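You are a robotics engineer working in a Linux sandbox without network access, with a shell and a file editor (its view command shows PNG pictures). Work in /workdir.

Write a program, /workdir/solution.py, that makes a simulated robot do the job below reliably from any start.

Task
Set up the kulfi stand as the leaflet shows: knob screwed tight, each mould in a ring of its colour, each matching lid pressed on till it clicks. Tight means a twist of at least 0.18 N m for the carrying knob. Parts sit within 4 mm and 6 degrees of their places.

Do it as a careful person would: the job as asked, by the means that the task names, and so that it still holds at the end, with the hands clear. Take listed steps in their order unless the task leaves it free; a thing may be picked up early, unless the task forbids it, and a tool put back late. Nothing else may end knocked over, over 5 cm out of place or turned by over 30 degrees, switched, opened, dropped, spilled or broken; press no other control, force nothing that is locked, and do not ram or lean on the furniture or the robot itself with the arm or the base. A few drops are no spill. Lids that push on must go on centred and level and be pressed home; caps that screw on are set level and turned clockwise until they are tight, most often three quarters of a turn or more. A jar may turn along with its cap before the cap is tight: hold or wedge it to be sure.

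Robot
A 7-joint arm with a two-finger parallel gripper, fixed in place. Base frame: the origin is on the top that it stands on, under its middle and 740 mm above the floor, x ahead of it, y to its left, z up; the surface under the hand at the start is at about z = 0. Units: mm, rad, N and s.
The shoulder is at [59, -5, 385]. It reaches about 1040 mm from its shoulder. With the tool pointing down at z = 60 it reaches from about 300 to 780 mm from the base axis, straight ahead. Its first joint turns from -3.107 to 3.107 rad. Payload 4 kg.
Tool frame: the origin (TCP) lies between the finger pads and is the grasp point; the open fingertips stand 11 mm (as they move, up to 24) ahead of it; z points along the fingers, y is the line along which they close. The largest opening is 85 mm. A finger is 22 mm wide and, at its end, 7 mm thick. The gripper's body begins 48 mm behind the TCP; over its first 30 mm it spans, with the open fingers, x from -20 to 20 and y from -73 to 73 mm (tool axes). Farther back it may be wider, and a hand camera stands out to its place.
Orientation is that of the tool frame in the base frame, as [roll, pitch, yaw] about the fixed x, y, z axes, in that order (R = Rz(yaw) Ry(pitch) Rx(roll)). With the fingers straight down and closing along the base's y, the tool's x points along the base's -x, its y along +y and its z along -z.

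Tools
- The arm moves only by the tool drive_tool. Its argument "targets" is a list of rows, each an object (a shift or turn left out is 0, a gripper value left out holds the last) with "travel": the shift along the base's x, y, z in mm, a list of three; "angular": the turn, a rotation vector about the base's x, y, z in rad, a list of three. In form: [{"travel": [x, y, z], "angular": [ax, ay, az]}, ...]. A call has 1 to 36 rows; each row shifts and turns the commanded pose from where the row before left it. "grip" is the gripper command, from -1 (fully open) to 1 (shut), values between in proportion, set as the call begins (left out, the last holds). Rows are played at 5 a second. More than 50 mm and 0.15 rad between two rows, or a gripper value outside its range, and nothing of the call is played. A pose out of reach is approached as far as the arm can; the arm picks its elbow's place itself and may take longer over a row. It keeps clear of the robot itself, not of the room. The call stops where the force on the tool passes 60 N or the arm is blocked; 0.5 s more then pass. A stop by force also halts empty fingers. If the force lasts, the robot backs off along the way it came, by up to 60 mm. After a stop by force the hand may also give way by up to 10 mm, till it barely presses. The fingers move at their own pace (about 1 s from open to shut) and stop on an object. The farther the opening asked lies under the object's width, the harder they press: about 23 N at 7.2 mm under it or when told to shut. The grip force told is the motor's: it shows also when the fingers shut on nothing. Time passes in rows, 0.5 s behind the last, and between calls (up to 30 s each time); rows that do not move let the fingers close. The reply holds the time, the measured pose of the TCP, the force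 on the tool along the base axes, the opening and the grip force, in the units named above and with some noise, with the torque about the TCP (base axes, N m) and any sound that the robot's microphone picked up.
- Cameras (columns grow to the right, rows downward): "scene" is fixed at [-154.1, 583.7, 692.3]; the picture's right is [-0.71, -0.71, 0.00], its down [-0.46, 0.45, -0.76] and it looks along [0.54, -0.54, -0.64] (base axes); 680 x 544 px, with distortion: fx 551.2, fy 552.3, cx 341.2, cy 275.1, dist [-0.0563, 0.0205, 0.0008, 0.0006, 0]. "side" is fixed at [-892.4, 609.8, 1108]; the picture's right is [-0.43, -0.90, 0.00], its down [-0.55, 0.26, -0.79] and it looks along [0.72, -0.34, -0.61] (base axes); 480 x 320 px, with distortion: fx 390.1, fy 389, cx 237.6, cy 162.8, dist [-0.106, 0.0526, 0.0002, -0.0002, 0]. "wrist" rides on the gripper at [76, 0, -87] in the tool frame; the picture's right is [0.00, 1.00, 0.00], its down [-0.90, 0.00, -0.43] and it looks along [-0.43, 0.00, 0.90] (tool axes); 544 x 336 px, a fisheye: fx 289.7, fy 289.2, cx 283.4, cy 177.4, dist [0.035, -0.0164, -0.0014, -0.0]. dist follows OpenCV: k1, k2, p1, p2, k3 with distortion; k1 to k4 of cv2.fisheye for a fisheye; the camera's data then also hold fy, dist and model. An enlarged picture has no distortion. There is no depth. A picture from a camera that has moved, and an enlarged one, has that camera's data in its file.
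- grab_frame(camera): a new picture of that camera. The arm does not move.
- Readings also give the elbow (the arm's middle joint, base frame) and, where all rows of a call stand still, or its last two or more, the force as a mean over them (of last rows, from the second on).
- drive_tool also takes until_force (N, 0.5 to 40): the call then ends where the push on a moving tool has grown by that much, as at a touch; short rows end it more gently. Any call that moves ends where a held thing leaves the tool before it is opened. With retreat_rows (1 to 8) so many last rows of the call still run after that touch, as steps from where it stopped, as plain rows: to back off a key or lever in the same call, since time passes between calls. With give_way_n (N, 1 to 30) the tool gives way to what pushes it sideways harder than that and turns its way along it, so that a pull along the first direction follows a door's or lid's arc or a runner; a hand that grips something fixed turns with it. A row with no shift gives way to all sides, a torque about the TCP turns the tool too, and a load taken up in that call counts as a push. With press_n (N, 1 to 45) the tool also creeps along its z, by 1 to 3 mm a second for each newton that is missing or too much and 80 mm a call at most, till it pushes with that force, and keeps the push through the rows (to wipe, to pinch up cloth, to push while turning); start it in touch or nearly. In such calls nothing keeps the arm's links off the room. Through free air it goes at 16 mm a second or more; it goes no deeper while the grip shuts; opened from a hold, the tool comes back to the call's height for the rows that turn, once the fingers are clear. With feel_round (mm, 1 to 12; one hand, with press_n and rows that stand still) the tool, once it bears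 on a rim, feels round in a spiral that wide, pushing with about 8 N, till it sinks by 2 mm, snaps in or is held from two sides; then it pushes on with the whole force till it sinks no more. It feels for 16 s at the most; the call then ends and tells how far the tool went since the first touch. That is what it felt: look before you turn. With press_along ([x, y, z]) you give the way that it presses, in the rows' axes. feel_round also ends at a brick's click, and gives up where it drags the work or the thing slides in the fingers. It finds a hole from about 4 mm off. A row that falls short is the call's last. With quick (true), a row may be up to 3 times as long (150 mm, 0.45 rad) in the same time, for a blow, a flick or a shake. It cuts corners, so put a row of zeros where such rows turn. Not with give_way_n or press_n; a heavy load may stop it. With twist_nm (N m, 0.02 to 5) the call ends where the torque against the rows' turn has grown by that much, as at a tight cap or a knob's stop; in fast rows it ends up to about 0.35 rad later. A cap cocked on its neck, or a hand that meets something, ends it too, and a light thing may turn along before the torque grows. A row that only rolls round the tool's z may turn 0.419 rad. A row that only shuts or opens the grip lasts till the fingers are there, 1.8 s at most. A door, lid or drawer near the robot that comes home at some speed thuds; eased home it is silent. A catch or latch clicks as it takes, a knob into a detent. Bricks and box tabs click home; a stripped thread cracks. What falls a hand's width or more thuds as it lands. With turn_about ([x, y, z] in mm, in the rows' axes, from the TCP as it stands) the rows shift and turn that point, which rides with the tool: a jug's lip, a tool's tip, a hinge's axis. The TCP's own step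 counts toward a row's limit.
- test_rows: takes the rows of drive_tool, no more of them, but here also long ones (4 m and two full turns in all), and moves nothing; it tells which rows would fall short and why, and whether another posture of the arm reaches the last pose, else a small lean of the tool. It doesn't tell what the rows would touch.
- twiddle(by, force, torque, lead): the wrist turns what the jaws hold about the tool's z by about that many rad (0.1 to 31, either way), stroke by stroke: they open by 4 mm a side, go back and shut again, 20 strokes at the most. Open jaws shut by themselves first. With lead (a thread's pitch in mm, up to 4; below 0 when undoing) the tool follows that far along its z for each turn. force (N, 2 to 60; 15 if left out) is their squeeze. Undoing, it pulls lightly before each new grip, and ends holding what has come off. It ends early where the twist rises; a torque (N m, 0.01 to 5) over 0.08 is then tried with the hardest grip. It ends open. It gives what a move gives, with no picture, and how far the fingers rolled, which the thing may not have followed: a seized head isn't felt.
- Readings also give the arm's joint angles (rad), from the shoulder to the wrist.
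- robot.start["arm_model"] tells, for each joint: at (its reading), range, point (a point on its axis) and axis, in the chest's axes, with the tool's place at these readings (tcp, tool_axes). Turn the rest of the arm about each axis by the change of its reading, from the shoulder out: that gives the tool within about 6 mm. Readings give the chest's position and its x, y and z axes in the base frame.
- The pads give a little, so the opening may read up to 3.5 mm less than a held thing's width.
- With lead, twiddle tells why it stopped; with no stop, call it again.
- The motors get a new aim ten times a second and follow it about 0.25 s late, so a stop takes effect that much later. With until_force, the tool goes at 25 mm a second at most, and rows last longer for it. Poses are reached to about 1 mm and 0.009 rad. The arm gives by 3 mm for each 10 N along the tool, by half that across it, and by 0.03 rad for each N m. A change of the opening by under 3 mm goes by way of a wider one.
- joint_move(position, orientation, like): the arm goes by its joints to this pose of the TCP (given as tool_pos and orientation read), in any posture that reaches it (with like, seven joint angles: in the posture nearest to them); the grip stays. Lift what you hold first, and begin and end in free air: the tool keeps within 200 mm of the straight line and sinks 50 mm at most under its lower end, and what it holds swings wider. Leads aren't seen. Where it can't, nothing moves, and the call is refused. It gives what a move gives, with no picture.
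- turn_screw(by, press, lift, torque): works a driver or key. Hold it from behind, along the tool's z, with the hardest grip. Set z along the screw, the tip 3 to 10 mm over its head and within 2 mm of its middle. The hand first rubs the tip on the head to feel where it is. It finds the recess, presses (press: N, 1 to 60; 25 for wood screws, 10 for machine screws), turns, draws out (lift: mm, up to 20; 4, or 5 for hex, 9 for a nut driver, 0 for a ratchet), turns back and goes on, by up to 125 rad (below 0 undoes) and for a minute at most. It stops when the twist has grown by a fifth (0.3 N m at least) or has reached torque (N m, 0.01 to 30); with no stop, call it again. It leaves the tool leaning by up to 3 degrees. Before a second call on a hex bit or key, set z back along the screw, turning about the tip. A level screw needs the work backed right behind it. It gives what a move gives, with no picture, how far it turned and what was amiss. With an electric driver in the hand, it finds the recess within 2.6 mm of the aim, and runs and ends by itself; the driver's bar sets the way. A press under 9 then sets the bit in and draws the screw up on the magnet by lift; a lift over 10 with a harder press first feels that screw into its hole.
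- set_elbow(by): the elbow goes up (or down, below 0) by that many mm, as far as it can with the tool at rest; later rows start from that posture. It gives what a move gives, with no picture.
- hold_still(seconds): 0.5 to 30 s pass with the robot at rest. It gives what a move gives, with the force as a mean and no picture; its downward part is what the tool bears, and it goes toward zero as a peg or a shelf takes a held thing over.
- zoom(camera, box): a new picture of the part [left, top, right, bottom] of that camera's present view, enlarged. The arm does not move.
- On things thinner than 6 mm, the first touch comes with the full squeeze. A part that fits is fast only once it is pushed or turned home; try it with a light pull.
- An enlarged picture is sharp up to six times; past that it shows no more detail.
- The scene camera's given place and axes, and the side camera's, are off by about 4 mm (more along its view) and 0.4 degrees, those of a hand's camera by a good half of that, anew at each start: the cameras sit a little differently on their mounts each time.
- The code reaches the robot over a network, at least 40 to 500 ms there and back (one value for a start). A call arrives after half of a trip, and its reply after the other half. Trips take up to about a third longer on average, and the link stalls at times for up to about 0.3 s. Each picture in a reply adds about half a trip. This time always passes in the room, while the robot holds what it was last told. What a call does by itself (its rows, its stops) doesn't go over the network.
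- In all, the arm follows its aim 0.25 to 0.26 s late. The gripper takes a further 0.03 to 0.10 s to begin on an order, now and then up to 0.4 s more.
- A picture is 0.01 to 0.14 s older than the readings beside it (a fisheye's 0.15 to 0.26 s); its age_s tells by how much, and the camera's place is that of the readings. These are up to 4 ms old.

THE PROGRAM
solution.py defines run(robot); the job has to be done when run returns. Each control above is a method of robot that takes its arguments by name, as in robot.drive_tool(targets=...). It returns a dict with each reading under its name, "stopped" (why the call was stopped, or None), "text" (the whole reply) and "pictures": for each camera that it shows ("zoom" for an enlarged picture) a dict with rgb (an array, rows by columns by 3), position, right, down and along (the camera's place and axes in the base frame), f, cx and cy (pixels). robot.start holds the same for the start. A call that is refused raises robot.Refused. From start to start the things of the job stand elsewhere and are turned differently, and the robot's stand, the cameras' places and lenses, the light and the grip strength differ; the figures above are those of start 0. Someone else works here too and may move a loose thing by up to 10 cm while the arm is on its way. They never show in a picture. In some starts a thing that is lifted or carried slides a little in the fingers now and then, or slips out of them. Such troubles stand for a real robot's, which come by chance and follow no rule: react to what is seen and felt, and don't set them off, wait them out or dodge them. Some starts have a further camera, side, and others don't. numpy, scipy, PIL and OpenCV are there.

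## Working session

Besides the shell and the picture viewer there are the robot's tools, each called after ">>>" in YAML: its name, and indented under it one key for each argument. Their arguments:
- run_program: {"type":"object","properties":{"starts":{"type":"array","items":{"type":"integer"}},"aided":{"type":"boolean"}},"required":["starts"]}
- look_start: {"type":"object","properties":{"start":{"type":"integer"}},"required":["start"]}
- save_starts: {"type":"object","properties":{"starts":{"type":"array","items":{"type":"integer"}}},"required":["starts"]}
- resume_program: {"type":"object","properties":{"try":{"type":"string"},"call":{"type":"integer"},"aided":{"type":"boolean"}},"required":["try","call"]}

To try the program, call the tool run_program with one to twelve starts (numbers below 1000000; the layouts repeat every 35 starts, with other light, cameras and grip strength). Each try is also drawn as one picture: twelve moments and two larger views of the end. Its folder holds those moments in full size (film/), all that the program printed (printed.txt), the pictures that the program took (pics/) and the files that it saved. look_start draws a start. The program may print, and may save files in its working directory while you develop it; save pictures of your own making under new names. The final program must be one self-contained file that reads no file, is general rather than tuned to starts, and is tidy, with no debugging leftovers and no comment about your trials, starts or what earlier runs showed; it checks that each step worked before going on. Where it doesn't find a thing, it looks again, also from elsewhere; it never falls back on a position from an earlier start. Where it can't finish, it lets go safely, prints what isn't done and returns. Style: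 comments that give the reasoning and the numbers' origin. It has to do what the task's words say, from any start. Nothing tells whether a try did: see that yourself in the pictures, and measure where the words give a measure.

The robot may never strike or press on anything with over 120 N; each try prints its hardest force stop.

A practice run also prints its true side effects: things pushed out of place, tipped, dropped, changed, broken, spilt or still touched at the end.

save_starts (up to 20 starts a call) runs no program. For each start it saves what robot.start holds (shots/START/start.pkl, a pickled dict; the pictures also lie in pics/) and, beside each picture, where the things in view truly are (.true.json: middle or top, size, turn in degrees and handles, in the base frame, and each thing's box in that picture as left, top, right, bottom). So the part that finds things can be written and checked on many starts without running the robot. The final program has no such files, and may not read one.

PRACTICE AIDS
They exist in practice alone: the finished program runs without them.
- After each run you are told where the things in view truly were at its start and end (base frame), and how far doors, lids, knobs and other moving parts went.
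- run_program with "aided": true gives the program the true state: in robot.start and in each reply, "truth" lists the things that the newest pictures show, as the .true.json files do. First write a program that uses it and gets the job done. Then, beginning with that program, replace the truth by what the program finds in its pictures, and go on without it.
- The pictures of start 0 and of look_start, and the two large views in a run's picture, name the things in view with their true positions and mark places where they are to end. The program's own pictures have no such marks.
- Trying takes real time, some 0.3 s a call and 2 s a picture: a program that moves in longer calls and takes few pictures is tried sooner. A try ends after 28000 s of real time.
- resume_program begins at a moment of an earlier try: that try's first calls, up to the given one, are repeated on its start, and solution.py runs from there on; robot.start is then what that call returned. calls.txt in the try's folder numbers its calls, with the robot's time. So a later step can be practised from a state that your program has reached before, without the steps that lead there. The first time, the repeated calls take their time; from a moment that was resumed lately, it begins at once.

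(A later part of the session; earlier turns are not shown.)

```bash
cd /workdir && cat src/p50_bench.py
```

```text
# ---------------------------------------------------------------- the bench, and ways through it

# The hand behind its fingers, in the tool frame, as measured in the scene camera's pictures:
# palm, body and wrist, the plug at the back, the camera, and the housing above the camera.
BODY = np.concatenate([block((-20, 20), (-38, 38), (-85, -48)),
                       *(circle(z, 40 if z > -200 else 48)[::6, 0] for z in range(-85, -341, -30)),
                       block((-56, -35), (-18, 18), (-115, -75)), block((62, 99), (-18, 18), (-114, -77)),
                       block((35, 79), (-46, 46), (-170, -120))])
COMPASS = level(np.radians(np.arange(0, 360, 15)))
HEADINGS = np.radians(np.arange(-150, 151, 7.5))    # tried from the bearing of the arm
TILTS = sorted(0.12 * np.arange(-6, 10), key=abs)    # beyond these, camera or plug meet the table
BANKS = (0, -0.3, 0.3, -0.45, 0.45)


def hand_points(opening, held=None, slide=0):
    """Points on the surface of the hand and of what it holds, in the tool frame; of that,
    also where it would be if it slid out by so much."""
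    corners = finger(opening)
    loops = np.concatenate([corners, (corners + np.roll(corners, 1, 1)) / 2], 1)
    points = np.linspace(loops[:-1], loops[1:], 3, endpoint=False).reshape(-1, 3)
    load = [held.world(held.edges(CAMERA)[0][::3]) + [0, 0, z] for z in {0, slide}] if held else []
    return np.concatenate([points, points * [1, -1, 1], BODY, *load])


def in_hand(thing, tcp, axes):
    """A thing in the frame of the tool that shuts on it, which squares and centres it between the fingers."""
    thing = replace(thing, at=(thing.at - tcp) @ axes.T, axes=thing.axes @ axes.T)
    gripped = thing.world(UP * thing.kind.grip_z)
    return thing.moved(-gripped * [0, 1, 0], np.cross(thing.axes[2], thing.axes[2] * [1, 0, 1]), gripped)


def upright_tilt(axis):
    """The hand's tilt at which a thing with this axis, in the tool frame, is upright."""
    return np.arctan2(axis[..., 0], -axis[..., 2])


def slant_cost(tilt, bank):
    """A strong slant may flip the wrist over, and lets a part swing in the fingers."""
    return 10 * abs(tilt) + 25 * tilt ** 2 + 30 * abs(bank)


def grips(thing, tilt=0.0, bank=0.0):
    """Poses that hold a thing with this tilt and close square to its axis. If it leans, the hand
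    leans the same way, so that less tilt is needed to bring it upright."""
    kind, ahead = thing.kind, bearing(thing.at - SHOULDER)
    along = wrap(bearing(thing.axes[2]) - ahead + np.array([0, np.pi]))
    poses = poses_at(thing.at, ahead + np.r_[HEADINGS, along], tilt)
    axis = tool_axes(poses) @ thing.axes[2]
    square, needed = np.abs(axis[:, 1]) < 0.1, np.abs(upright_tilt(axis))
    poses = poses[square & (needed < needed[square].min() + 0.3)]
    poses[:, 5] = bank
    tip = thing.world(UP * kind.grip_z) + kind.depth * tool_axes(poses)[:, 2]
    # The fingertips' lower corners stay 2.5 mm over the table, or over the rack's spokes.
    corner = 11 * abs(np.sin(tilt)) + (kind.width / 2 + 16) * abs(np.sin(bank))
    tip[:, 2] = np.maximum(tip[:, 2], (thing.at[2] + 9 if kind is RACK else 2.5) + corner)
    poses[:, :3] = tip - fingertip(kind.width) * tool_axes(poses)[:, 2]
    return poses


def pinches(thing):
    """For heights all along a thing: its width there, and poses that close across it from any side."""
    axis, ahead = thing.axes[2], bearing(thing.at - SHOULDER)
    across = level(bearing(axis) + np.pi / 2)
    lines = COMPASS @ [across, np.cross(axis, across), axis]
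    lines = lines[np.abs(lines[:, 2]) < 0.65, None]
    headings = ahead + wrap(bearing(lines) + np.pi / 2 - ahead)
    for z in np.linspace(thing.kind.height - 5, 5, thing.kind.height // 12):
        width = 2 * np.interp(z, *np.transpose(thing.kind.outline))
        poses = poses_at(thing.world(z * UP), headings, TILTS, -np.arcsin(lines[..., 2]))
        yield width, backed(poses.reshape(-1, 6), fingertip(width) - 6)    # the tips reach 6 mm past the axis


def placings(held, goal, headings=None, lean=0):
    """Poses that bring the held thing to the goal's place, upright or else leaning toward the hand's
    camera; the rack fits at every sixth of a turn."""
    tilt, ahead = upright_tilt(held.axes[2]) - lean, bearing(goal.at - SHOULDER)
    headings = ahead + HEADINGS if headings is None else np.array(headings)
    if held.kind is RACK:
        turned = bearing(held.axes[0] @ tool_axes(poses_at(goal.at, 0, tilt)))
        headings = np.unique((headings + wrap(goal.turn - turned - headings, SIXTH)).round(5))
    poses = poses_at(goal.at, headings, tilt)
    poses[:, :3] -= held.at @ tool_axes(poses)
    return poses


def pokes(point, tilts, opening=0):
    """Poses that put the middle of the fingertips' lowest edges at a point."""
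    poses = poses_at(point, bearing(point - SHOULDER) + HEADINGS[::2, None], tilts).reshape(-1, 6)
    x, _, z = tool_axes(poses).transpose(1, 0, 2)
    poses[:, :3] += 11 * np.sign(poses[:, 4:5]) * x - fingertip(opening) * z
    return poses


def carried(held, tcp, axes):
    """A held thing in the base frame."""
    return replace(held, at=tcp + held.at @ axes, axes=held.axes @ axes)


class Bench:
    """What is known of the table: the room, the stand with the parts fitted to it, the loose parts."""

    def __init__(self, leaflet, stand):
        self.leaflet, self.walls = leaflet, []
        self.built, self.loose = [stand], []
        self.failed = []    # poses from which a step went wrong
        self.random = np.random.default_rng(0)

    @property
    def stand(self):
        return self.built[0]

    def things(self, without=None):
        return [thing for thing in self.built + self.loose if thing is not without]

    def on_stand(self, thing):
        return norm((thing.middle - self.stand.at)[:2]) < STAND.radius + 25

    def bare_moulds(self):
        lids = [thing.at for thing in self.built if thing.kind is LID]
        return [t for t in self.built if t.kind is MOULD and all(norm((t.at - lid)[:2]) > 20 for lid in lids)]

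    def room_distance(self, points):
        """From the leaflet and the walls, less the 5 mm by which their places may be off."""
        walls = (np.maximum(far - points @ normal, points[..., 2] - top) for normal, far, top in self.walls)
        return np.min([self.leaflet.distance(points), *walls], 0) - 5

    def clearance(self, poses, points, without=None):
        """For each pose, the least gap round these tool points and the forearm."""
        world = poses[:, None, :3] + points @ tool_axes(poses)
        gaps = np.minimum(self.room_distance(world), robot_distance(world) - 5)
        gaps = np.minimum(gaps, np.where(world[..., 2] < 1.5, 0, np.inf))
        for thing in self.things(without):
            near = (np.abs(world - thing.middle) < max(thing.kind.radius, thing.kind.height / 2) + 30).all(-1)
            gaps[near] = np.minimum(gaps[near], thing.distance(world[near]))
        forearm = np.linspace(*posture(poses)[:2], 6, axis=1)
        return np.minimum(gaps.min(1), self.room_distance(forearm).min(1) - 50)

    def best(self, poses, opening, heading, without=None, back=0):
        """The best of these poses to come down to, the last `back` mm along the tool, with its merit (-inf if
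        none will do): room round the hand counts most, then room in the joints, then little slant and turning."""
        slack = np.minimum(posture(poses)[2], posture(raised(poses, 100))[2])
        poses, slack = poses[slack > 0], slack[slack > 0]
        if not len(poses):
            return -np.inf, None
        way = [backed(poses, far) for far in {0, back / 2, back}]
        way += [raised(backed(poses, back), z) for z in (25, 60, 100)]
        gap = np.min([self.clearance(step, hand_points(opening), without) for step in way], 0)
        merit = np.where(gap > 1, 8 * np.log(np.clip(gap, 1, 16)), -np.inf) + 15 * np.minimum(slack, 0.35) \
            - slant_cost(poses[:, 4], poses[:, 5]) - 0.7 * np.abs(poses[:, 3] - heading)
        for pose in self.failed:
            merit -= 12 * np.exp(-norm((poses - pose) / [60, 60, 60, 0.5, 0.2, 0.2]) ** 2)
        return merit.max(), poses[merit.argmax()]

    def is_clear(self, path, points, tight, room):
        """Whether the legs are in reach and keep this much room; near the two ends, `tight` will do."""
        poses = np.concatenate([np.linspace(a, b, int(norm((b - a) * SWEEP) / 18) + 2)
                                for a, b in zip(path, path[1:])])
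        slack = posture(poses)[2]
        if slack.min() < min(0, slack[0] - 0.02):
            return False
        aside = norm(np.delete((poses[:, None] - poses[[0, -1]]) * SWEEP, 2, -1))
        return (self.clearance(poses, points) >= np.minimum((tight + aside / 6).min(1), room)).all()

    def route(self, start, goal, opening, held):
        """The shortest clear way: straight, or up, across and down, perhaps round by a point drawn at random."""
        paths = [[start, goal]]
        for k in range(600):
            height = max(start[2], goal[2]) + min(k // 6 * 12, self.random.uniform(0, 220))
            shares = self.random.uniform(0, 1, 2) if k % 2 else (1, 1)    # far out, an end cannot rise much
            ends = [raised(pose, share * (height - pose[2])) for pose, share in zip((start, goal), shares)]
            via = ends[0] + (ends[1] - ends[0]) * np.repeat(self.random.uniform([0.2, 0], [0.8, 1]), 3)
            via[:2] += self.random.normal(0, 80, 2)
            paths.append([start, ends[0], *([via] if k % 3 else []), ends[1], goal])
        paths.sort(key=lambda path: norm(np.diff(path, axis=0) * [1, 1, 1, 200, 200, 200]).sum() + 30 * len(path))
        # Rows cut their corners by some mm, and a part can slide by as much as the pads overlap it.
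        for room, slide in ((14, 15), (5, 0)):
            points = hand_points(opening, held, slide)
            over = np.array([self.clearance(raised(np.array([start, goal]), z), points) for z in range(0, 121, 8)])
            tight = np.maximum(over.min(0) - 1.5, np.minimum(over[0] - 1.5, 1))    # never tighter than at the ends
            for path in paths:
                if self.is_clear(path, points, tight, room):
                    return [pose for before, pose in zip(path, path[1:]) if norm(pose - before) > 1e-6]
        raise Trouble("there is no clear way")

    def way_out(self, start, points):
        """From under the robot's base plate: a short level step after which there is room to rise."""
        def room(aside):
            poses = np.r_[np.linspace(start, aside, 7)[1:], np.linspace(aside, raised(aside, 100), 11)]
            return min(self.clearance(poses, points).min(), 10) - norm(aside - start) / 50
        return max((shifted(start, far * way) for far in range(20, 181, 20) for way in COMPASS), key=room)

    def push(self, part, heading):
        """The two poses between which the shut fingertips push a part 45 mm to where it has most room."""
        body, options = part.world(part.edges(1e4 * UP)[0]), [(-np.inf, None)]
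        for way in COMPASS:
            swept = body + np.linspace(0, 45, 6)[:, None, None] * way
            room = np.min([self.room_distance(swept), robot_distance(swept),
                           *(thing.distance(swept) for thing in self.things(part))], (0, 2))
            # They come down behind it and meet it after about 10 mm; they stay low, so as not to tip it.
            behind = part.middle - np.arange(120)[:, None] * way
            tip = behind[np.argmax(part.distance(behind) > 19)]
            tip[2] = part.lowest + min(0.6 * (part.middle[2] - part.lowest), 9)
            poses = pokes(tip, (0, -0.5, 0.5))
            free = [self.clearance(shifted(poses, far * way), hand_points(0), part) > 1 for far in (18, 36, 55)]
            merit, pose = self.best(poses[np.all(free, 0) & (posture(shifted(poses, 55 * way))[2] > 0)], 0, heading)
            if pose is not None and room.min() > min(room[0], 4) - 3:
                options.append((merit + min(room[-1], 30), [pose, shifted(pose, 55 * way)]))
        return best_of(options)[1]
```

```bash
cd /workdir && sed -n 1,440p src/p60_job.py
```

```text
# ---------------------------------------------------------------- the job

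APPROACH = 18    # how much wider than a part the fingers open to take it
SNUG = 2         # and for how much there must be room on the stand, where the neighbours give a little
HOVER = 125      # the TCP's height for a look at a part: the fingertips clear the moulds
PITCH = 1.25     # the knob sinks 7.5 mm in its six turns
STROKE = 1.8     # the hand turns the knob from this far on one side of the arm to as far on the other
TIGHT = 0.24     # N m: the 0.18 asked for, with room for the reading's noise
HOME = 2         # how high a mould may feel to stand: on its seat's rim it would be 4 mm, less the arm's give
TRIES = 3        # how often a part is taken to the stand with one grip
TURNS = (0, -0.04, 0.04)    # a fit can catch the wrong one of a seat's edges, this far round the stand
TABLE = ((-200, -800), (1050, 800))    # the part of the table that the arm can reach
# Distances and bearings of spots that cover it, each for 300 mm round.
SEARCH_SPOTS = ((330, 0), (330, -1.1), (330, 1.1), (680, -0.3), (680, 0.3), (680, -0.9), (680, 0.9))


def lookout(ahead, spin, tilt=0.0):
    """A pose on an arc that is always free: nearer than where the hand rests, higher than the leaflet,
    and ending short of the robot's mast."""
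    ahead = np.clip(ahead, -1.7, 1.7)
    return poses_at(SHOULDER * [1, 1, 0] + 390 * level(ahead) + 330 * UP, ahead + spin, tilt)


class Job:
    """What is known and done so far, and the steps that take it further."""

    def __init__(self, robot):
        self.robot, self.arm = robot, Arm(robot)
        self.bench, self.room, self.mount = None, None, np.zeros(6)
        scene = robot.start["pictures"]["scene"]    # the fixed camera is aimed at the middle of the work
        self.aim = bearing(scene["position"] - scene["along"] * scene["position"][2] / scene["along"][2] - SHOULDER)
        self.homes = []         # where the things stood at first,
        self.seen = []          # and they, at each place on the table where they have been seen
        self.ring_colours = []
        self.held = None        # the part in the hand, in the tool frame,
        self.tries = 0          # how often it was taken to the stand,
        self.regripped = False  # and whether it has had to be set down
        self.lost = []          # parts that may not be where they were last seen,
        self.searches = 0       # how often the first of them was looked for,
        self.refuted = []       # and where it only seemed to be
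        self.tight = False
        self.inspections = 3    # how often at most the moulds are still to be inspected
        self.upset = False      # whether the last step went wrong
        self.stand_lost = False

    # ---- moving

    def move(self, goal):
        """Goes to a pose by a clear way."""
        arm, start = self.arm, self.arm.pose
        if self.bench:
            arm.follow(self.bench.route(start, goal, arm.state["opening"], self.held))
        else:
            # Nothing is known of the table yet, so it goes up and along the free arc.
            ends = np.array([start, goal])
            ahead = bearing(ends[:, :3] - SHOULDER)
            arc = np.linspace(*np.stack([ahead, ends[:, 3] - ahead], 1), 2 + int(np.ptp(ahead) / 0.5))
            self.rise(300)
            arm.follow([*(lookout(*stop) for stop in arc[1:-1]), goal])
        arm.raise_elbow()

    def unwind(self):
        """Takes the plain posture. With the upper arm upright and the hand in line with the forearm,
        the joints can turn over without swinging the hand far. The robot does this only with an
        empty hand. Returns whether the hand has moved."""
        arm, ahead = self.arm, float(np.clip(bearing(self.arm.tcp - SHOULDER), -0.9, 0.9))
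        if self.held or not arm.twisted:
            return False
        self.move(shifted(lookout(ahead, 0, 0.45), 15 * level(ahead) - 30 * UP))
        with suppress(self.robot.Refused):    # the twisted posture serves too, only less well
            arm.state = self.robot.joint_move(position=arm.state["tool_pos"], orientation=arm.state["orientation"],
                                              like=[ahead, 0.2, 0, 2.25, 0, 0.25, 0])
        return True

    def travel(self, goal):
        self.move(goal)
        if self.unwind():
            self.move(goal)

    def rise(self, z):
        """Straight up until the TCP is at least this high."""
        pose = self.arm.pose
        if pose[2] < z - 1:
            self.arm.follow([raised(pose, z - pose[2])])

    def side(self):
        """On which side of the arm the camera is: 1 or -1."""
        return np.copysign(1, self.arm.pose[3] - bearing(self.arm.tcp - SHOULDER))

    def go_round(self, spot, z):
        """Takes the camera to three sides of a spot in turn, or as near as reach and room allow."""
        ahead, side = bearing(spot - SHOULDER), self.side()
        for spin, higher in ((1.9 * side, 20), (0, -20), (-1.9 * side, 0)):
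            over = poses_at(np.linspace([*spot[:2], z + higher], [*spot[:2], 330], 5), ahead + spin)
            poses = np.linspace(over, lookout(ahead, spin), 25).reshape(-1, 6)
            poses = poses[np.argsort(norm(poses - over[0]))]
            gaps = self.bench.clearance(poses, hand_points(self.arm.state["opening"], self.held))
            self.travel(next(iter(poses[(posture(poses)[2] > 0.15) & (gaps > 16)]), poses[-1]))
            yield

    # ---- looking

    def picture(self, things=(), margin=22):
        """A picture of the hand's camera; enlarged to just hold these things, if any are given."""
        arm = self.arm
        if things:
            position, axes = arm.tcp + CAMERA @ arm.axes, CAMERA_AXES @ arm.axes
            lens = View(dict(self.robot.start["pictures"]["wrist"], position=position,
                             right=axes[0], down=axes[1], along=axes[2]))
            pixels = lens.project(np.concatenate([t.world(t.edges(position)[0]) for t in things]))
            low = np.clip(pixels.min(0) - margin, 0, lens.size - 60)
            box = np.r_[low, np.clip(pixels.max(0) + margin, low + 60, lens.size)].astype(int).tolist()
            picture = self.robot.zoom(camera="wrist", box=box)["pictures"]["zoom"]
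        else:
            picture = self.robot.grab_frame(camera="wrist")["pictures"]["wrist"]
        view = View(picture, self.mount, (arm.tcp, arm.axes, arm.state["opening"]))
        if self.bench:
            view.blank(self.bench.leaflet.corners())    # its drawings look like parts
        return view

    def sweep(self):
        """Pictures along the free arc, there and back with the camera on either side of the hand,
        where its wide angle spans the table."""
        side, views = self.side(), []
        there = side * np.linspace(0.8, -0.8, 5)
        for offsets, spin in ((there, side), ((there[1:] + there[:-1])[::-1] / 2, -side)):
            for offset in offsets:
                self.travel(lookout(self.aim + offset, spin * np.pi / 2))
                views.append(self.picture())
        return views

    def survey(self):
        """Finds the leaflet, the stand, the parts and the walls."""
        self.bench = None
        self.unwind()
        views = self.sweep()
        self.room = Plan(views, (-400, -1000), (1200, 1000), 4)
        leaflet = find_leaflet(self.room)
        for view in views:
            view.remount(self.mount)
            view.blank(leaflet.corners())
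        stands = self.room.candidates(STAND)
        if not stands:
            raise Trouble("the stand was not found")
        bench = self.bench = Bench(leaflet, stands[0][1])
        # Until the camera is calibrated, pictures from different sides disagree; so only the best one is used.
        rim = bench.stand.world(STAND.face[0][:, 0])
        self.locate_stand([max(views, key=lambda view: view.sees(rim).mean() / norm(view.eye - rim).mean())], lost=True)
        log('leaflet', leaflet.at, np.degrees(leaflet.turn), 'stand', self.bench.stand.at)  # dev
        views = views + self.calibrate()
        for view in views:
            view.remount(self.mount)
        found = find_parts(Plan(views, *TABLE, 2), PARTS, bench.built)
        # The kit lies together; what looks like a part away from the rest is likely someone else's.
        middle = np.median([thing.at for thing in [bench.stand, *found]], 0)
        ranked = sorted(found, key=lambda thing: norm(thing.at - middle) / 400 - found[thing])
        for kind in PARTS:
            for colour in kind.colours:
                parts = [thing for thing in ranked if thing.kind is kind and thing.colour == colour]
                parts += [Thing(kind, middle, colour=colour) for _ in range(kind.count)]
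                for part in parts[:kind.count // len(kind.colours)]:
                    # One that fewer than three pictures bear out is looked for from closer by.
                    (bench.loose if found.get(part, 0) > 1.05 else self.lost).append(part)
        self.homes = [thing.at for thing in bench.things()]
        self.note(*bench.things())
        log('found', len(found), len(self.bench.loose), [(int(np.degrees(bearing(n))), int(d), min(h, 9999)) for n, d, h in self.bench.walls]); report(self)  # dev

    def note(self, *things):
        """Where a thing has been seen there is table, so the walls are beyond it."""
        self.seen += map(replace, things)
        self.bench.walls = find_walls(self.room, self.bench.leaflet, self.seen)

    def calibrate(self):
        """The camera sits a few mm off on its mount. Seen from three sides the stand must come out
        at one spot, which gives the error. Returns wide pictures from those three poses."""
        for _ in range(3):
            wide, close, spots = [], [], []
            for _ in self.go_round(self.bench.stand.at, 170):
                wide.append(self.picture())
                self.locate_stand(wide[-1:])
                close.append(self.picture([self.bench.stand]))
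                spots.append(self.bench.stand.at)
            stand = replace(self.bench.stand, at=np.mean(spots, 0))

            def attempt(turn):
                def build(v):
                    return [stand.moved([v[0], v[1], 0], (turn + v[2]) * UP)]
                values, share = fit(close, build, [8, 8, 0.1, *MOUNT_ERROR], (20, 10, 6, 3, 1.5, 1, 0.7), remount=True)
                log('   calibrate?', values[:6], values[6:] * 1000, share)  # dev
                return share, values[3:], build(values)

            share, mount, built = best_of(map(attempt, TURNS))
            log('calibrate', np.r_[0, 0, 0, mount[:3]], mount[3:] * 1000, share, truth(self, built[0]))  # dev
            if share > 0.75:    # less, and it was moved between the pictures
                self.mount, self.bench.built = mount, built
                return wide
        raise Trouble("the camera could not be calibrated")

    def load(self):
        """What the hand holds, in the base frame, as a list."""
        return [carried(self.held, self.arm.tcp, self.arm.axes)] if self.held else []

    def fit_stand(self, views, shift=np.zeros(3), turns=TURNS, reaches=(6, 3, 1.5, 1), play=0):
        """Fits the stand with all that is on it, from each of these turns; with `play`, it is turned
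        by about that against the rest. Returns the share of edges matched and the things."""
        built = self.bench.built
        unknown = () if self.mount.any() else MOUNT_ERROR    # until the camera is calibrated

        def attempt(turn):
            def build(v):
                return [t.moved(shift + [v[0], v[1], 0], (turn + v[2] + play * (1 + v[3]) * (t.kind is STAND)) * UP,
                                built[0].at) for t in built]
            values, share = fit(views, build, [8, 8, 0.1, 1.5, *unknown], reaches,
                                self.bench.loose + self.load(), remount=bool(unknown))
            return share, build(values)
        return best_of(map(attempt, turns))

    def locate_stand(self, views, lost=False):
        """Finds the stand where it was, or else wherever someone has put it."""
        share, built = self.fit_stand(views)
        if lost or share < 0.45:
            at = self.bench.stand.at
            spots = [at] + [t.at for _, t in Plan(views, at[:2] - 240, at[:2] + 240, 2).candidates(STAND)[:2]]
            views = sorted(views, key=lambda view: norm(view.eye - at))[:3]
            spots = [self.fit_stand(views, spot - at, [0], (6, 3))[1][0].at for spot in spots]
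            share, built = best_of(self.fit_stand(views, spot - at, np.arange(-15, 15) * SIXTH / 30, (2, 1))
                                   for spot in spots)
        log('   stand', built[0].at, '%.1f %.2f' % (np.degrees(built[0].turn), share), 'truth', truth(self, built[0]))  # dev
        self.stand_lost = share < 0.38
        if self.stand_lost:
            raise Trouble("the stand is not to be seen")
        self.bench.built = built

    def check_stand(self, views):
        """Brings the stand up to date, if any of these pictures shows it from near by."""
        stand = self.bench.stand
        views = [view for view in views if view.sees(stand.world(STAND.face[0][:, 0])).mean() > 0.7
                 and norm((view.hand[0] - stand.at)[:2]) < 220]
        if views:
            self.locate_stand(views)

    def refresh(self, views, spot, far):
        """Brings the stand and the standing parts round a spot up to date; those may have been moved
        by up to `far` mm. Returns the parts seen."""
        bench = self.bench
        self.check_stand(views)
        standing = [thing for thing in bench.loose if thing.standing]
        found = find_parts(Plan(views, spot[:2] - 200, spot[:2] + 200, 1.5), {thing.kind for thing in standing},
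                           [thing for thing in bench.things() if thing not in standing])
        pairs = [(norm(new.at - old.at), new, old) for new in found for old in standing
                 if new.kind is old.kind and new.colour == old.colour]
        seen = []
        for distance, new, old in sorted(pairs, key=lambda pair: pair[0]):
            # To believe that it has moved takes a clear sight of it.
            clear = found[new] > 0.55 and any(view.sees(new.world(new.edges(view.eye)[0])).mean() > 0.8
                                              for view in views)
            if distance < (far if clear else 6) and new not in seen and old not in seen:
                log('   seen', new, new.at, 'shift %.1f' % distance, 'err', truth(self, new))  # dev
                old.at, old.axes = new.at, new.axes
                seen += [new, old]
                if distance > 20:
                    self.note(old)
        return seen

    def notice(self, part):
        """Looks round under the hand. Returns whether this standing part is there."""
        view, bench = self.picture(), self.bench
        if part not in self.refresh([view], self.arm.tcp, 130):    # someone may have moved it by 100 mm
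            # Glare or the hand's shadow can take a part's colour; where it was, its edges will do.
            new, share = fit_standing([view], part, (4, 2.5, 1.5, 1.2), bench.things(part))
            log('   by edges', new.at - part.at, share)  # dev
            if share < 0.5 or norm(new.at - part.at) > 8:
                return False
            part.at, part.axes = new.at, new.axes
        return True

    def lose(self, part):
        (self.bench.loose if part in self.bench.loose else self.bench.built).remove(part)
        self.lost.append(part)

    def search(self, part):
        """Looks for a lost part round where it was, each further time at another spot of the table,
        and tries the best guesses from close by."""
        spots = [SHOULDER * [1, 1, 0] + far * level(self.aim + offset) for far, offset in SEARCH_SPOTS]
        spots = [part.at, *sorted(spots, key=lambda spot: norm(spot - part.at))]
        spot = spots[self.searches % len(spots)]
        if spot is spots[0]:
            self.refuted = []
        self.searches += 1
        self.rise(HOVER)
        self.arm.grip(OPEN)
        views = [self.picture() for _ in self.go_round(spot, 240)]
        self.refresh(views, spot, 40)    # a falling part or the fingers may have pushed them
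        others = self.bench.things()
        dump('search', part, spot, others, self.places(part))  # dev
        guesses = [goal for goal in self.places(part) if fit_free(views, goal, (3, 1.5), others)[1] > 0.6]
        guesses += find_strayed(Plan(views, spot[:2] - 330, spot[:2] + 330, 2), part, others)
        log('search', part, spot)  # dev
        for _ in range(3):
            guesses = [g for g in guesses if all(norm((g.middle - wrong)[:2]) > 20 for wrong in self.refuted)]
            if not guesses:
                break
            middle = guesses[0].middle
            views = [self.picture(guesses[:1], margin=50) for _ in self.go_round(middle, 160 + middle[2] / 2)]
            near = [guess for guess in guesses if norm((guess.middle - middle)[:2]) < 20]
            found, share = best_guess(views, near[:20] + lies(near[0]), others)
            log('   close', middle, found and (found.middle, found.axes[2], '%.2f' % share, truth(self, found, True)))  # dev
            if share > 0.62:    # a false guess among the stand's many edges gets up to 0.55
                self.lost.remove(part)
                self.searches = 0
                return self.regain(found, views)
            self.refuted.append(middle)
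        raise Trouble(f"the {part} is not near {spot[:2].round()}")

    def regain(self, part, views):
        """Takes up a part that has been found again, in its place or loose."""
        kind = part.kind
        for goal in self.places(part):
            # A lid that has slid over its mould's rim stands up to 7 mm proud until it clicks.
            there = norm((part.at - goal.at) / [3, 3, 7 if kind is LID else 3]) < 1 and part.axes[2, 2] > 0.997
            in_line = kind is not RACK or abs(wrap(part.turn - goal.turn, SIXTH)) < 0.05
            if there and in_line and self.measure_fitted(views, goal, 2.5):
                return self.accept(goal, views, clicked=False)
        if abs(part.lowest) < 4:
            part = part.moved(-part.lowest * UP)    # it rests on the table
        if part.standing:
            part = Thing(kind, part.middle * [1, 1, 0], rot(part.turn * UP).T, part.colour)
            part = fit_standing(views, part, (2, 1), self.bench.things())[0]
        self.bench.loose.append(part)
        self.note(part)

    def measure_held(self, view):
        """Finds how the part sits in the fingers. A poor fit is believed only after a new grip."""
        arm, (thing,) = self.arm, self.load()
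        found, share = fit_held(view, thing)
        log('   held', found, 'moved', (found.at - thing.at) @ arm.axes.T, 'axis', found.axes[2] @ arm.axes.T - self.held.axes[2], '%.2f' % share, 'err', truth(self, found))  # dev
        # A lid has so few edges that those of the stand behind it can make up 0.7 of them.
        if share < (0.45 if self.regripped else 0.8 if thing.kind is LID else 0.58):
            raise Trouble(f"the {thing} is not to be made out in the hand")
        self.held = replace(found, at=(found.at - arm.tcp) @ arm.axes.T, axes=found.axes @ arm.axes.T)

    def measure_fitted(self, views, part, rise, guesses=()):
        """Fits a part on the stand, free to lean and to stand proud by about `rise`; other guesses
        at its pose have to fit clearly better. None if it is not there."""
        play = 0.04 if part.kind is MOULD else 0.015    # a mould can rock in its ring
        others = [thing for thing in self.bench.things(part) if thing.kind is not RACK] + self.load()

        def attempt(guess):
            def build(v):
                return [guess.moved(v[:3], v[3:])]
            values, share = fit(views, build, [0.8, 0.8, rise, play, play, 0.03], (3, 2, 1.5, 1, 0.7), others)
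            return share - 0.05 * (guess is not part), values, build(values)[0]

        share, values, found = best_of(map(attempt, [part, *guesses]))
        log('   fitted', part, values[:3], found.axes[2], '%.2f' % share, 'err', truth(self, found))  # dev
        # A bare mould's rim can pass for 0.55 of a lid's edges.
        there = share > (0.62 if part.kind is LID else 0.4) and norm(values[:3] / [4, 4, 6]) < 1
        return found if there else None

    # ---- picking up

    def places(self, part):
        """Where the part may go on the stand."""
        stand, kind, built = self.bench.stand, part.kind, self.bench.built
        if kind is MOULD:
            # Seat and ring each leave it about 2 mm, and the rack may be turned a little against the stand.
            spots = np.mean([t.world(RINGS) for t in built if t.kind in (STAND, RACK)], 0)
            spots = [spot for spot, colour in zip(spots, self.ring_colours) if colour == part.colour]
        elif kind is LID:
            spots = [t.world(UP * MOULD.height) for t in built if t.kind is MOULD and t.colour == part.colour]
        else:
            spots = [stand.at]
        return [Thing(kind, raised(spot, kind.seat - spot[2]), stand.axes, part.colour) for spot in spots
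                if not any(t.kind is kind and norm((t.at - spot)[:2]) < 20 for t in built)]

    def best_place(self, held, heading):
        """The merit, the pose and the goal of the best way to put a held part on the stand."""
        options = [(-np.inf, None, None)]
        for goal in self.places(held):
            poses = placings(held, goal)
            # The knob is turned about its own axis, which must be about the tool's.
            if abs(poses[0, 4]) < (0.15 if held.kind is KNOB else 0.75):
                options.append((*self.bench.best(poses, held.kind.width + SNUG, heading), goal))
        return best_of(options)

    def best_grip(self, part):
        """The merit and the pose of the best grip on a loose part. One that does not also serve for
        putting it on the stand comes second, for the part has to be set down and gripped anew;
        one from which it cannot even be stood upright comes last."""
        best, banks = (-np.inf, None), [0] if part.kind in (RACK, LID) else BANKS    # those two are too flat
        # Banked fingers tip the part as they shut, so they are the last resort.
        for cost, tilt, bank in sorted((slant_cost(t, b) + 30 * (b != 0), t, b) for t, b in product(TILTS, banks)):
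            if best[0] > 22 - cost:
                break
            merit, pose = self.bench.best(grips(part, tilt, bank), part.kind.width + APPROACH, self.arm.pose[3], part)
            merit -= 30 * (bank != 0)
            if merit > best[0] and part.distance(pose[:3] + BODY @ tool_axes(pose)).min() > 3:
                held = in_hand(part, pose[:3], tool_axes(pose))
                needed = upright_tilt(held.axes[2])
                merit += np.clip(self.best_place(held, pose[3])[0] - 18, -22, 0) - 70 * max(abs(needed - 0.1) - 0.75, 0)
                best = best_of([best, (merit, pose)])
        return best

    def pick(self, part):
        """Looks at the part from just above, where it must still be, and then takes it.
        One that does not stand has only just been searched out."""
        arm, bench, kind = self.arm, self.bench, part.kind
        on_stand = bench.on_stand(part)
        for _ in range(4):
            merit, pose = self.best_grip(part)
            log('pick', part, part.at, 'merit %.1f' % merit, pose)  # dev
            if kind is not RACK and not part.standing and (on_stand or merit == -np.inf) and self.pull_out(part):
                return
            if merit == -np.inf:
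                return self.nudge(part)
            arm.grip(kind.width + APPROACH)
            bench.failed.append(pose)    # until it has worked
            self.travel(raised(pose, max(HOVER - pose[2], 55)))
            before = part.at
            if part.standing and not self.notice(part):
                self.lose(part)
                raise Trouble(f"the {part} is not where it was")
            pose[:3] += part.at - before
            if norm(part.at - before) < 10 and bench.best(pose[None], arm.asked, 0, part)[0] > -np.inf:
                break
            bench.failed.pop()
        else:
            raise Trouble(f"the {part} does not stay put")
        if not part.standing:
            self.lose(part)    # should the grip fail, it may have rolled
        above = raised(pose, max(2 * part.middle[2] - part.lowest + 8 + fingertip(arm.asked) - pose[2], 15))
        arm.follow([above], until_force=6)
        arm.settle(above, within=1.2)
        if arm.shift(pose[:3] - arm.tcp, until_force=6):
            raise Trouble(f"the fingers touched something beside the {part}")
        self.shut_on(part, kind.width)
        (bench.loose if part.standing else self.lost).remove(part)
        bench.failed.pop()
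        self.tries = 0
```

```bash
cd /workdir && sed -n 441,869p src/p60_job.py
```

```text
        self.rise(arm.tcp[2] + max(100 * on_stand - part.lowest, 18))
        if robot_distance(np.r_[part.middle[:2], PLATE[0][2]]) < kind.radius + 10:
            arm.follow([bench.way_out(arm.pose, hand_points(kind.width, self.held))])

    def pull_out(self, part):
        """Takes a fallen part that is hemmed in by whatever of it is free, only to set it down in the open.
        False if there is no room for that."""
        arm, bench = self.arm, self.bench
        merit, pose, width = best_of((*bench.best(poses, width + 8, arm.pose[3], back=25), width)
                                     for width, poses in pinches(part))
        log('pull out', part, part.middle, part.axes[2], 'merit %.1f' % merit, pose, width)  # dev
        if merit == -np.inf:
            return False
        bench.failed.append(pose)
        arm.grip(width + 8)
        self.travel(backed(pose, 25))
        arm.settle(backed(pose, 25), within=1)
        self.lose(part)
        self.inspections = max(self.inspections, 1)    # it may have upset a mould
        arm.shift(pose[:3] - arm.tcp, until_force=6)
        self.shut_on(part, width)
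        self.lost.remove(part)
        self.tries = TRIES
        # Lifted straight up out of a ring, a leaning part would take the stand along.
        if abs(part.axes[2, 2]) > 0.5:
            arm.shift(part.axes[2] / part.axes[2, 2] * max(RACK.seat + 12 - part.lowest, 5), until_force=10)
        self.check_hold()
        self.rise(arm.tcp[2] + max(100 - self.load()[0].lowest, 18))
        return True

    def nudge(self, part):
        """Pushes a part that there is no room to grip into the open; then it has to be found again."""
        arm, poses = self.arm, self.bench.push(part, self.arm.pose[3])
        log('nudge', part, part.middle, poses)  # dev
        try:
            if not poses:
                return self.make_room(part)
            self.bench.failed.append(poses[0])
            arm.grip(0)
            self.travel(raised(poses[0], 40))
            arm.follow(poses, until_force=6)
        finally:
            self.lose(part)

    def make_room(self, part):
        """Takes away the nearest neighbour of a part that cannot even be pushed."""
        bench = self.bench
        near = [thing for thing in bench.bare_moulds() + [t for t in bench.loose if t.standing and t is not part]
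                if thing.distance(part.middle) < 70 and self.best_grip(thing)[0] > -np.inf]
        if not near:
            raise Trouble(f"there is no room to grip the {part}")
        neighbour = min(near, key=lambda thing: thing.distance(part.middle))
        log('make room', neighbour, neighbour.at)  # dev
        if neighbour in bench.built:
            bench.built.remove(neighbour)
            bench.loose.append(neighbour)
        self.pick(neighbour)

    def shut_on(self, part, width):
        self.arm.grip(0)
        if abs(self.arm.state["opening"] + 1 - width) > 4:    # the pads give by up to 3.5 mm
            raise Trouble(f"the {part} is not between the fingers")
        self.held = in_hand(part, self.arm.tcp, self.arm.axes)

    def slipped(self):
        return self.held and self.arm.state["opening"] < self.held.kind.width / 3

    def check_hold(self):
        if self.slipped():
            raise Trouble(f"the {self.held} slipped out of the fingers")

    def let_go(self, wider=None):
        (part,), self.held = self.load(), None
        self.arm.grip(part.kind.width + (wider or part.kind.release))
        return part

    def open_spots(self, radius):
        """Spots between the stand and where the parts were: the most open first, at a handy reach."""
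        bench = self.bench
        spots = np.linspace(bench.stand.at, self.homes, 12)[3:].reshape(-1, 3)
        spots = np.concatenate([spots, (spots + np.roll(spots, 1, 0)) / 2])
        room = np.min([bench.room_distance(spots + 20 * UP) - 30, robot_distance(spots + 60 * UP) - 30,
                       *(t.distance(spots + 5 * UP) for t in bench.things())], 0) - radius
        comfort = np.minimum(room, 70) - 0.3 * np.maximum(np.abs(norm((spots - SHOULDER)[:, :2]) - 480) - 90, 0)
        order = np.argsort(0.03 * norm(spots - self.arm.tcp) - comfort)
        return spots[order[room[order] > 12][:40:4]]

    def set_down(self):
        """Sets the held part down on the table, to be gripped anew, as nearly upright as the hand can
        turn it. Of the ways to do so it takes that with the best next grip."""
        arm, bench, held, kind = self.arm, self.bench, self.held, self.held.kind
        # Let go at a small lean, a flat lid falls upright.
        leans = {RACK: [0], LID: [0, 0.5, kind.lying, np.pi]}.get(kind, [0, kind.lying, np.pi])
        options = []
        # It is aimed a little high, in case the hand comes down on the table first.
        for lean, high in product(np.copysign(leans, upright_tilt(held.axes[2])), (6, 14, 24)):
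            low = held.leaning(lean, 0, np.zeros(3))
            for spot in self.open_spots(max(kind.radius, kind.height * (lean != 0))):
                poses = placings(held, Thing(kind, raised(spot, low.at[2] - low.lowest + high)), lean=lean)
                for group in np.array_split(poses, 5 if lean else 1):
                    merit, pose = bench.best(group, kind.width + APPROACH, arm.pose[3])
                    if merit > -np.inf:
                        options.append((merit, pose, carried(held, raised(pose[:3], -high), tool_axes(pose))))
            if options:
                break
        else:
            raise Trouble(f"there is no room to set the {held} down")
        options = sorted(options, key=lambda option: -option[0])[:14 if lean else 4]
        merit, pose, _ = max(options, key=lambda option: option[0] + max(self.best_grip(option[2])[0], -199))
        log('set down', held, lean, high, _.at, merit, pose)  # dev
        bench.failed.append(pose)
        self.travel(raised(pose, 20))
        body_height = (arm.tcp + BODY @ arm.axes)[:, 2].min()
        arm.shift(-min(45, body_height - 3) * UP, until_force=3)
        self.check_hold()
        bench.failed.pop()
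        self.lost.append(self.let_go(APPROACH))    # it may tip or roll
        self.regripped = True
        self.rise(HOVER + 20)

    # ---- putting in

    def sight(self):
        """Brings the held part over its place and measures both. Returns the pose that seats it, and the goal."""
        arm, bench, kind = self.arm, self.bench, self.held.kind
        for _ in range(4):
            merit, pose, goal = self.best_place(self.held, arm.pose[3])
            log('place', goal, goal and goal.at, 'merit %.1f' % merit, pose)  # dev
            if merit == -np.inf:
                return None, None
            bench.failed.append(pose)
            # Clear of the post and the moulds; a lid is held aside, over the knob, to show the rim.
            over = 146 * UP - 25 * level(pose[3]) if kind is LID else 104 * UP
            self.travel(shifted(pose, over - kind.seat * UP))
            self.check_hold()
            view = self.picture(self.load() + bench.built)
            self.measure_held(view)
            share, built = self.fit_stand([view])
            log('   stand', built[0].at, '%.1f %.2f' % (np.degrees(built[0].turn), share), 'truth', truth(self, built[0]))  # dev
            if share < 0.45:
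                self.locate_stand([self.picture()])
            else:
                bench.built = built
            for k, mould in enumerate(bench.built):
                if kind is LID and mould.kind is MOULD and norm((mould.at - goal.at)[:2]) < 10:
                    bench.built[k] = self.measure_fitted([view], mould, 0.1) or mould
            now = min(self.places(self.held), key=lambda place: norm(place.at - goal.at))
            poses = placings(self.held, now, [pose[3]])
            near = norm((poses[0] - pose) * [1, 1, 0, 50, 100, 0]) < 15
            if near and bench.best(poses, kind.width + SNUG, 0)[0] > -np.inf:
                return poses[0], now
            bench.failed.pop()
        raise Trouble("the stand does not stay put")

    def insert(self, pose, kind):
        """Lowers the held part into its place by touch. Returns whether it clicked."""
        arm = self.arm
        above = raised(pose, kind.entry + 3 - kind.seat)
        arm.follow([raised(pose, arm.tcp[2] - pose[2]), above], until_force=6)
        arm.settle(above, self.held.at)
        arm.sounds = ""

        def proud():
            return arm.tcp[2] - pose[2]

        def lower():
            touch = arm.shift(-(proud() + 6) * UP, until_force=4)
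            self.check_hold()
            return touch

        touched = lower()
        if kind is MOULD:
            # Slid along the seat's rim, its foot would stick; so it is lifted and tried a little aside.
            for aside in 2 * level(SIXTH * np.array([0, 3, 1, 4, 2, 5])):
                if proud() > HOME:
                    log('   peck at %.1f' % proud())  # dev
                    arm.shift(5 * UP)
                    arm.settle(shifted(pose, proud() * UP + aside), self.held.at, within=0.8)
                    touched = lower()
        elif proud() > 3 and "snap" not in arm.sounds:    # it bears on a rim
            log('   feel at %.1f' % proud())  # dev
            arm.drive(np.zeros((3, 6)), press_n=10, feel_round=4, press_along=[0, 0, -1])
        if kind is LID and touched and proud() < 5 and "snap" not in arm.sounds:
            arm.shift(-8 * UP, until_force=15)    # at about 17 N it would slide in the fingers
        self.check_hold()
        log('   inserted %.1f' % (self.load()[0].at[2] - kind.seat), arm.sounds)  # dev
        clicked = kind is LID and "snap" in arm.sounds
        # Its height in the fingers is known to 3 mm; a knob that had missed its thread would stand 7 mm proud.
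        if not clicked and not (touched and proud() < (HOME if kind is MOULD else 5)):
            self.inspections = max(self.inspections, kind is LID)    # it may have upset the mould
            raise Trouble(f"the {self.held} did not go home")
        return clicked

    def put_in(self):
        """Puts the held part on the stand. False if that cannot be done with this grip."""
        bench, kind = self.bench, self.held.kind
        pose, goal = self.sight()
        if goal is None:
            return False
        clicked = self.insert(pose, kind)
        bench.failed.pop()
        self.regripped = False
        if kind is KNOB:
            bench.built.append(goal)
            self.screw_down(free=4.5)
        else:
            self.let_go()
            self.accept(goal, [], clicked)
        return True

    def look_at_stand(self):
        """A close picture of the stand from above, where the hand has just let go."""
        bench = self.bench
        self.rise(max(thing.at[2] + thing.kind.height for thing in bench.built[:1] + bench.built[-1:]) + 75)
        views = [self.picture(bench.built)]
        self.locate_stand(views)
        return views

    def accept(self, part, views, clicked):
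        """Takes a part to be in its place, if the pictures agree; with none given, it takes one."""
        bench = self.bench
        bench.built.append(part)
        try:
            views = views or self.look_at_stand()
            found = self.measure_fitted(views, bench.built[-1], 2.5)
            log('   done', part, 'clicked', clicked, 'truth', truth(self, found or part, True))  # dev
            if not found and not clicked:
                raise Trouble(f"the {part} is not to be seen in its place")
            if part.kind is LID and not clicked:
                self.press(bench.built[-1])
        except Trouble:
            self.lose(bench.built[-1])
            raise

    def press(self, lid):
        """Presses a lid that has not clicked. The fingertips bear on its rim, which is at the right
        height only if the lid is home and the right way up."""
        arm, opening = self.arm, LID.width - 14
        arm.grip(opening)
        poses = pokes(lid.world(UP * (LID.height + 12)), TILTS[:9], opening)
        merit, pose = self.bench.best(poses, opening, arm.pose[3])
        if merit == -np.inf:
            raise Trouble(f"there is no room to press the {lid}")
        self.travel(pose)
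        arm.settle(pose, within=1)
        arm.sounds = ""
        arm.shift(-24 * UP, until_force=25)
        log('   pressed', arm.tcp[2] - pose[2] + 12, arm.sounds)  # dev
        if "snap" not in arm.sounds and abs(arm.tcp[2] - pose[2] + 12) > 1.5:
            raise Trouble(f"the {lid} does not click")
        self.rise(pose[2] + 50)

    def screw_down(self, free):
        """Turns the knob on its thread clockwise, stroke by stroke, until it is tight.
        After the turns that are sure to be `free` it goes slowly, so that the stop comes in time."""
        arm, bench, turned = self.arm, self.bench, 0.0
        knob = bench.built[-1]
        ahead = bearing(knob.at - SHOULDER)
        while not self.tight:
            if turned > 9 * 2 * np.pi:    # the thread takes about six turns
                self.lose(bench.built[-1])
                raise Trouble("the knob does not get tight")
            if not self.held:
                pose = poses_at(grips(knob)[0, :3], ahead + STROKE)
                if norm(pose[:3] - arm.tcp) > 10:
                    arm.grip(KNOB.width + APPROACH)
                    self.travel(raised(pose, 50))
                    arm.follow([pose], until_force=6)
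                else:
                    arm.follow([poses_at(pose[:3], arm.pose[3])])
                    arm.roll(pose[3] - arm.pose[3])
                    arm.raise_elbow()
                arm.settle(pose, within=1)
                self.shut_on(knob, KNOB.width)
            try:
                pace, heading = 0.3 if turned < free * 2 * np.pi else 0.1, arm.pose[3]
                count = min(int((heading - ahead + STROKE) / pace), 36)
                rows = [[0, 0, -PITCH * pace / (2 * np.pi), 0, 0, -pace]] * count
                axis = self.load()[0].world(UP * KNOB.grip_z) - arm.tcp
                if rows and arm.drive(rows, twist_nm=0.12, turn_about=axis.tolist()):
                    self.check_hold()
                    self.tight = self.tighten()
                turned += max(heading - arm.pose[3], 0.5)
                log('   turned %.2f' % (turned / 2 / np.pi), truth(self, knob, True))  # dev
            finally:
                part = self.let_go()
            knob = replace(knob, at=np.r_[part.world(UP * KNOB.grip_z)[:2], part.at[2]])
        bench.built[-1] = replace(bench.built[-1], at=raised(bench.stand.at, RACK.seat + RACK.height))

    def inspect_frame(self):
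        """The rack has some degrees of play on the post until the knob is tight. The moulds' seats
        can glare from one side, so their turn against the rack is measured from three."""
        bench = self.bench
        views = self.look_at_stand()
        views += [self.picture(bench.built) for _ in self.go_round(bench.stand.at, 200)]
        self.locate_stand(views, lost=True)    # the twist on the knob may have turned it
        fits = [self.fit_stand(views, turns=[0], reaches=(1.5, 1, 0.7), play=play)
                for play in np.linspace(-0.05, 0.05, 6)]
        log('   play', *('%.1f %.1f %.3f |' % (np.degrees(b[0].turn), np.degrees(b[2].turn), s) for s, b in fits), truth(self, bench.stand, True), truth(self, bench.built[2], True))  # dev
        bench.built = best_of(fits)[1]
        if not self.measure_fitted(views, bench.built[-1], 2.5):
            self.tight = False
            raise Trouble("the knob does not sit on the rack")
        self.ring_colours = ring_colours(views, bench.built[-2], bench.things(bench.built[-2]))

    def inspect_moulds(self):
        """One picture does not show whether a mould's foot is on its seat's rim; three do.
        Such a mould is to be put in anew."""
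        bench = self.bench
        views = [self.picture(bench.built) for _ in self.go_round(bench.stand.at, 215)]
        self.locate_stand(views)
        self.inspections -= 1
        for mould in bench.bare_moulds():
            # On the rim it leans against its ring, too far for a fit that begins upright.
            askew = [mould.leaning(0.13, toward, raised(mould.middle, 2)) for toward in bearing(COMPASS[::3])]
            found = self.measure_fitted(views, mould, 2.5, askew)
            if not found:
                self.lose(mould)
            elif 2 * found.at[2] - found.lowest > MOULD.seat + HOME:    # the high side of its foot
                print(f"the {mould} stands askew; putting it in anew")
                bench.built.remove(mould)
                bench.loose.append(found)
        if MOULD not in self.to_do():
            self.inspections = 0

    def tighten(self):
        """Turns on in small steps until the wrist feels the torque asked for."""
        arm, felt = self.arm, []
        for step in range(14):
            felt.append(arm.state["wrist_torque"][2])
            if step and min(felt[-2:]) > TIGHT:
                log('   tight', felt)  # dev
                return True
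            # A light press helps the table to hold the loose stand.
            arm.drive([[0, 0, -0.4 * (arm.state["force"][2] < 5), 0, 0, -0.04]])
        log('   not tight', felt)  # dev
        return False

    # ---- the whole

    def recover(self):
        """After trouble: frees the hand, lifts it by touch and, if need be, finds the stand again."""
        arm = self.arm
        if not self.held and arm.asked == 0:
            arm.grip(arm.state["opening"] + 8)
        goal = arm.tcp[2] + np.clip(180 - arm.tcp[2], 1, 100)
        if arm.shift((goal - arm.tcp[2]) * UP, until_force=10):    # the end of a push also counts as a touch
            arm.shift((goal - arm.tcp[2]) * UP, until_force=10)
        if self.slipped():
            print(f"the {self.held} was dropped")
            self.lost += self.load()
            self.held = None
        self.unwind()
        if self.seen and self.stand_lost:
            self.locate_stand([self.picture() for _ in self.go_round(self.bench.stand.at, 230)])
        self.upset = False

    def to_do(self):
        """The kinds of part not yet on the stand, one entry for each part, in the leaflet's order."""
        built = [thing.kind for thing in self.bench.built] if self.bench else []
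        return [kind for kind in PARTS for _ in range(kind.count - built.count(kind))]

    def next_part(self):
        """One that is caught on the stand comes first, then one of the next kind that has fallen,
        and else the nearest that can be gripped well."""
        bench, merits = self.bench, {}
        caught = [thing for thing in bench.loose if bench.on_stand(thing) and not thing.standing]
        parts = caught or [thing for thing in bench.loose if thing.kind is self.to_do()[0]]
        for part in sorted(parts, key=lambda thing: (thing.standing, norm(thing.middle - bench.stand.at))):
            merits[part] = self.best_grip(part)[0] if part.standing else np.inf
            if merits[part] > 8:
                break
        return max(merits, key=merits.get)

    def step(self):
        """Does the one thing that is due; Trouble leaves the state so that the next call takes it up."""
        if self.upset:
            self.recover()
        elif not self.seen:
            self.survey()
        elif self.held:
            self.tries += 1
            if self.tries > TRIES or self.held.kind is not self.to_do()[0] or not self.put_in():
                self.tries = 0
                self.set_down()
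        elif self.lost:
            self.search(self.lost[0])
        elif KNOB not in self.to_do() and not self.tight:
            self.screw_down(free=0)
        elif self.tight and not self.ring_colours:
            self.inspect_frame()
        elif self.to_do()[0] is LID and self.inspections:
            self.inspect_moulds()
        else:
            self.pick(self.next_part())

    def leave(self):
        """Puts down what is still held and takes the hand away."""
        if self.held and not self.slipped():
            try:
                self.set_down()
            except Trouble:
                self.arm.shift(-self.arm.tcp[2] * UP, until_force=3)
                self.let_go()
        self.rise(280)


def run(robot):
    """Steps on until all is done or nothing gets further, then takes the hand away."""
    robot = Spy(robot)  # dev
    job = Job(robot)
    robot.job = job  # dev
    setbacks = Trouble, robot.Refused, ValueError    # the last: a fit or a choice that had nothing to go on
    left, idle = len(job.to_do()), 0
    # Even a part that has to be searched out and turned over twice takes only a dozen steps.
    while job.to_do() and idle < 80:
        try:
            job.step()
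        except setbacks as trouble:
            print(f"{trouble}; looking again")
            log('TROUBLE', trouble)  # dev
            job.upset = True
        left, idle = min(left, len(job.to_do())), 0 if len(job.to_do()) < left else idle + 1
    try:
        job.leave()
    except setbacks as trouble:
        print(f"the hand could not be taken away: {trouble}")
    undone = [kind.name for kind in job.to_do()] + ["tightening the knob"] * (not job.tight)
    print("not done: " + ", ".join(undone) if undone else "the stand is set up")
```

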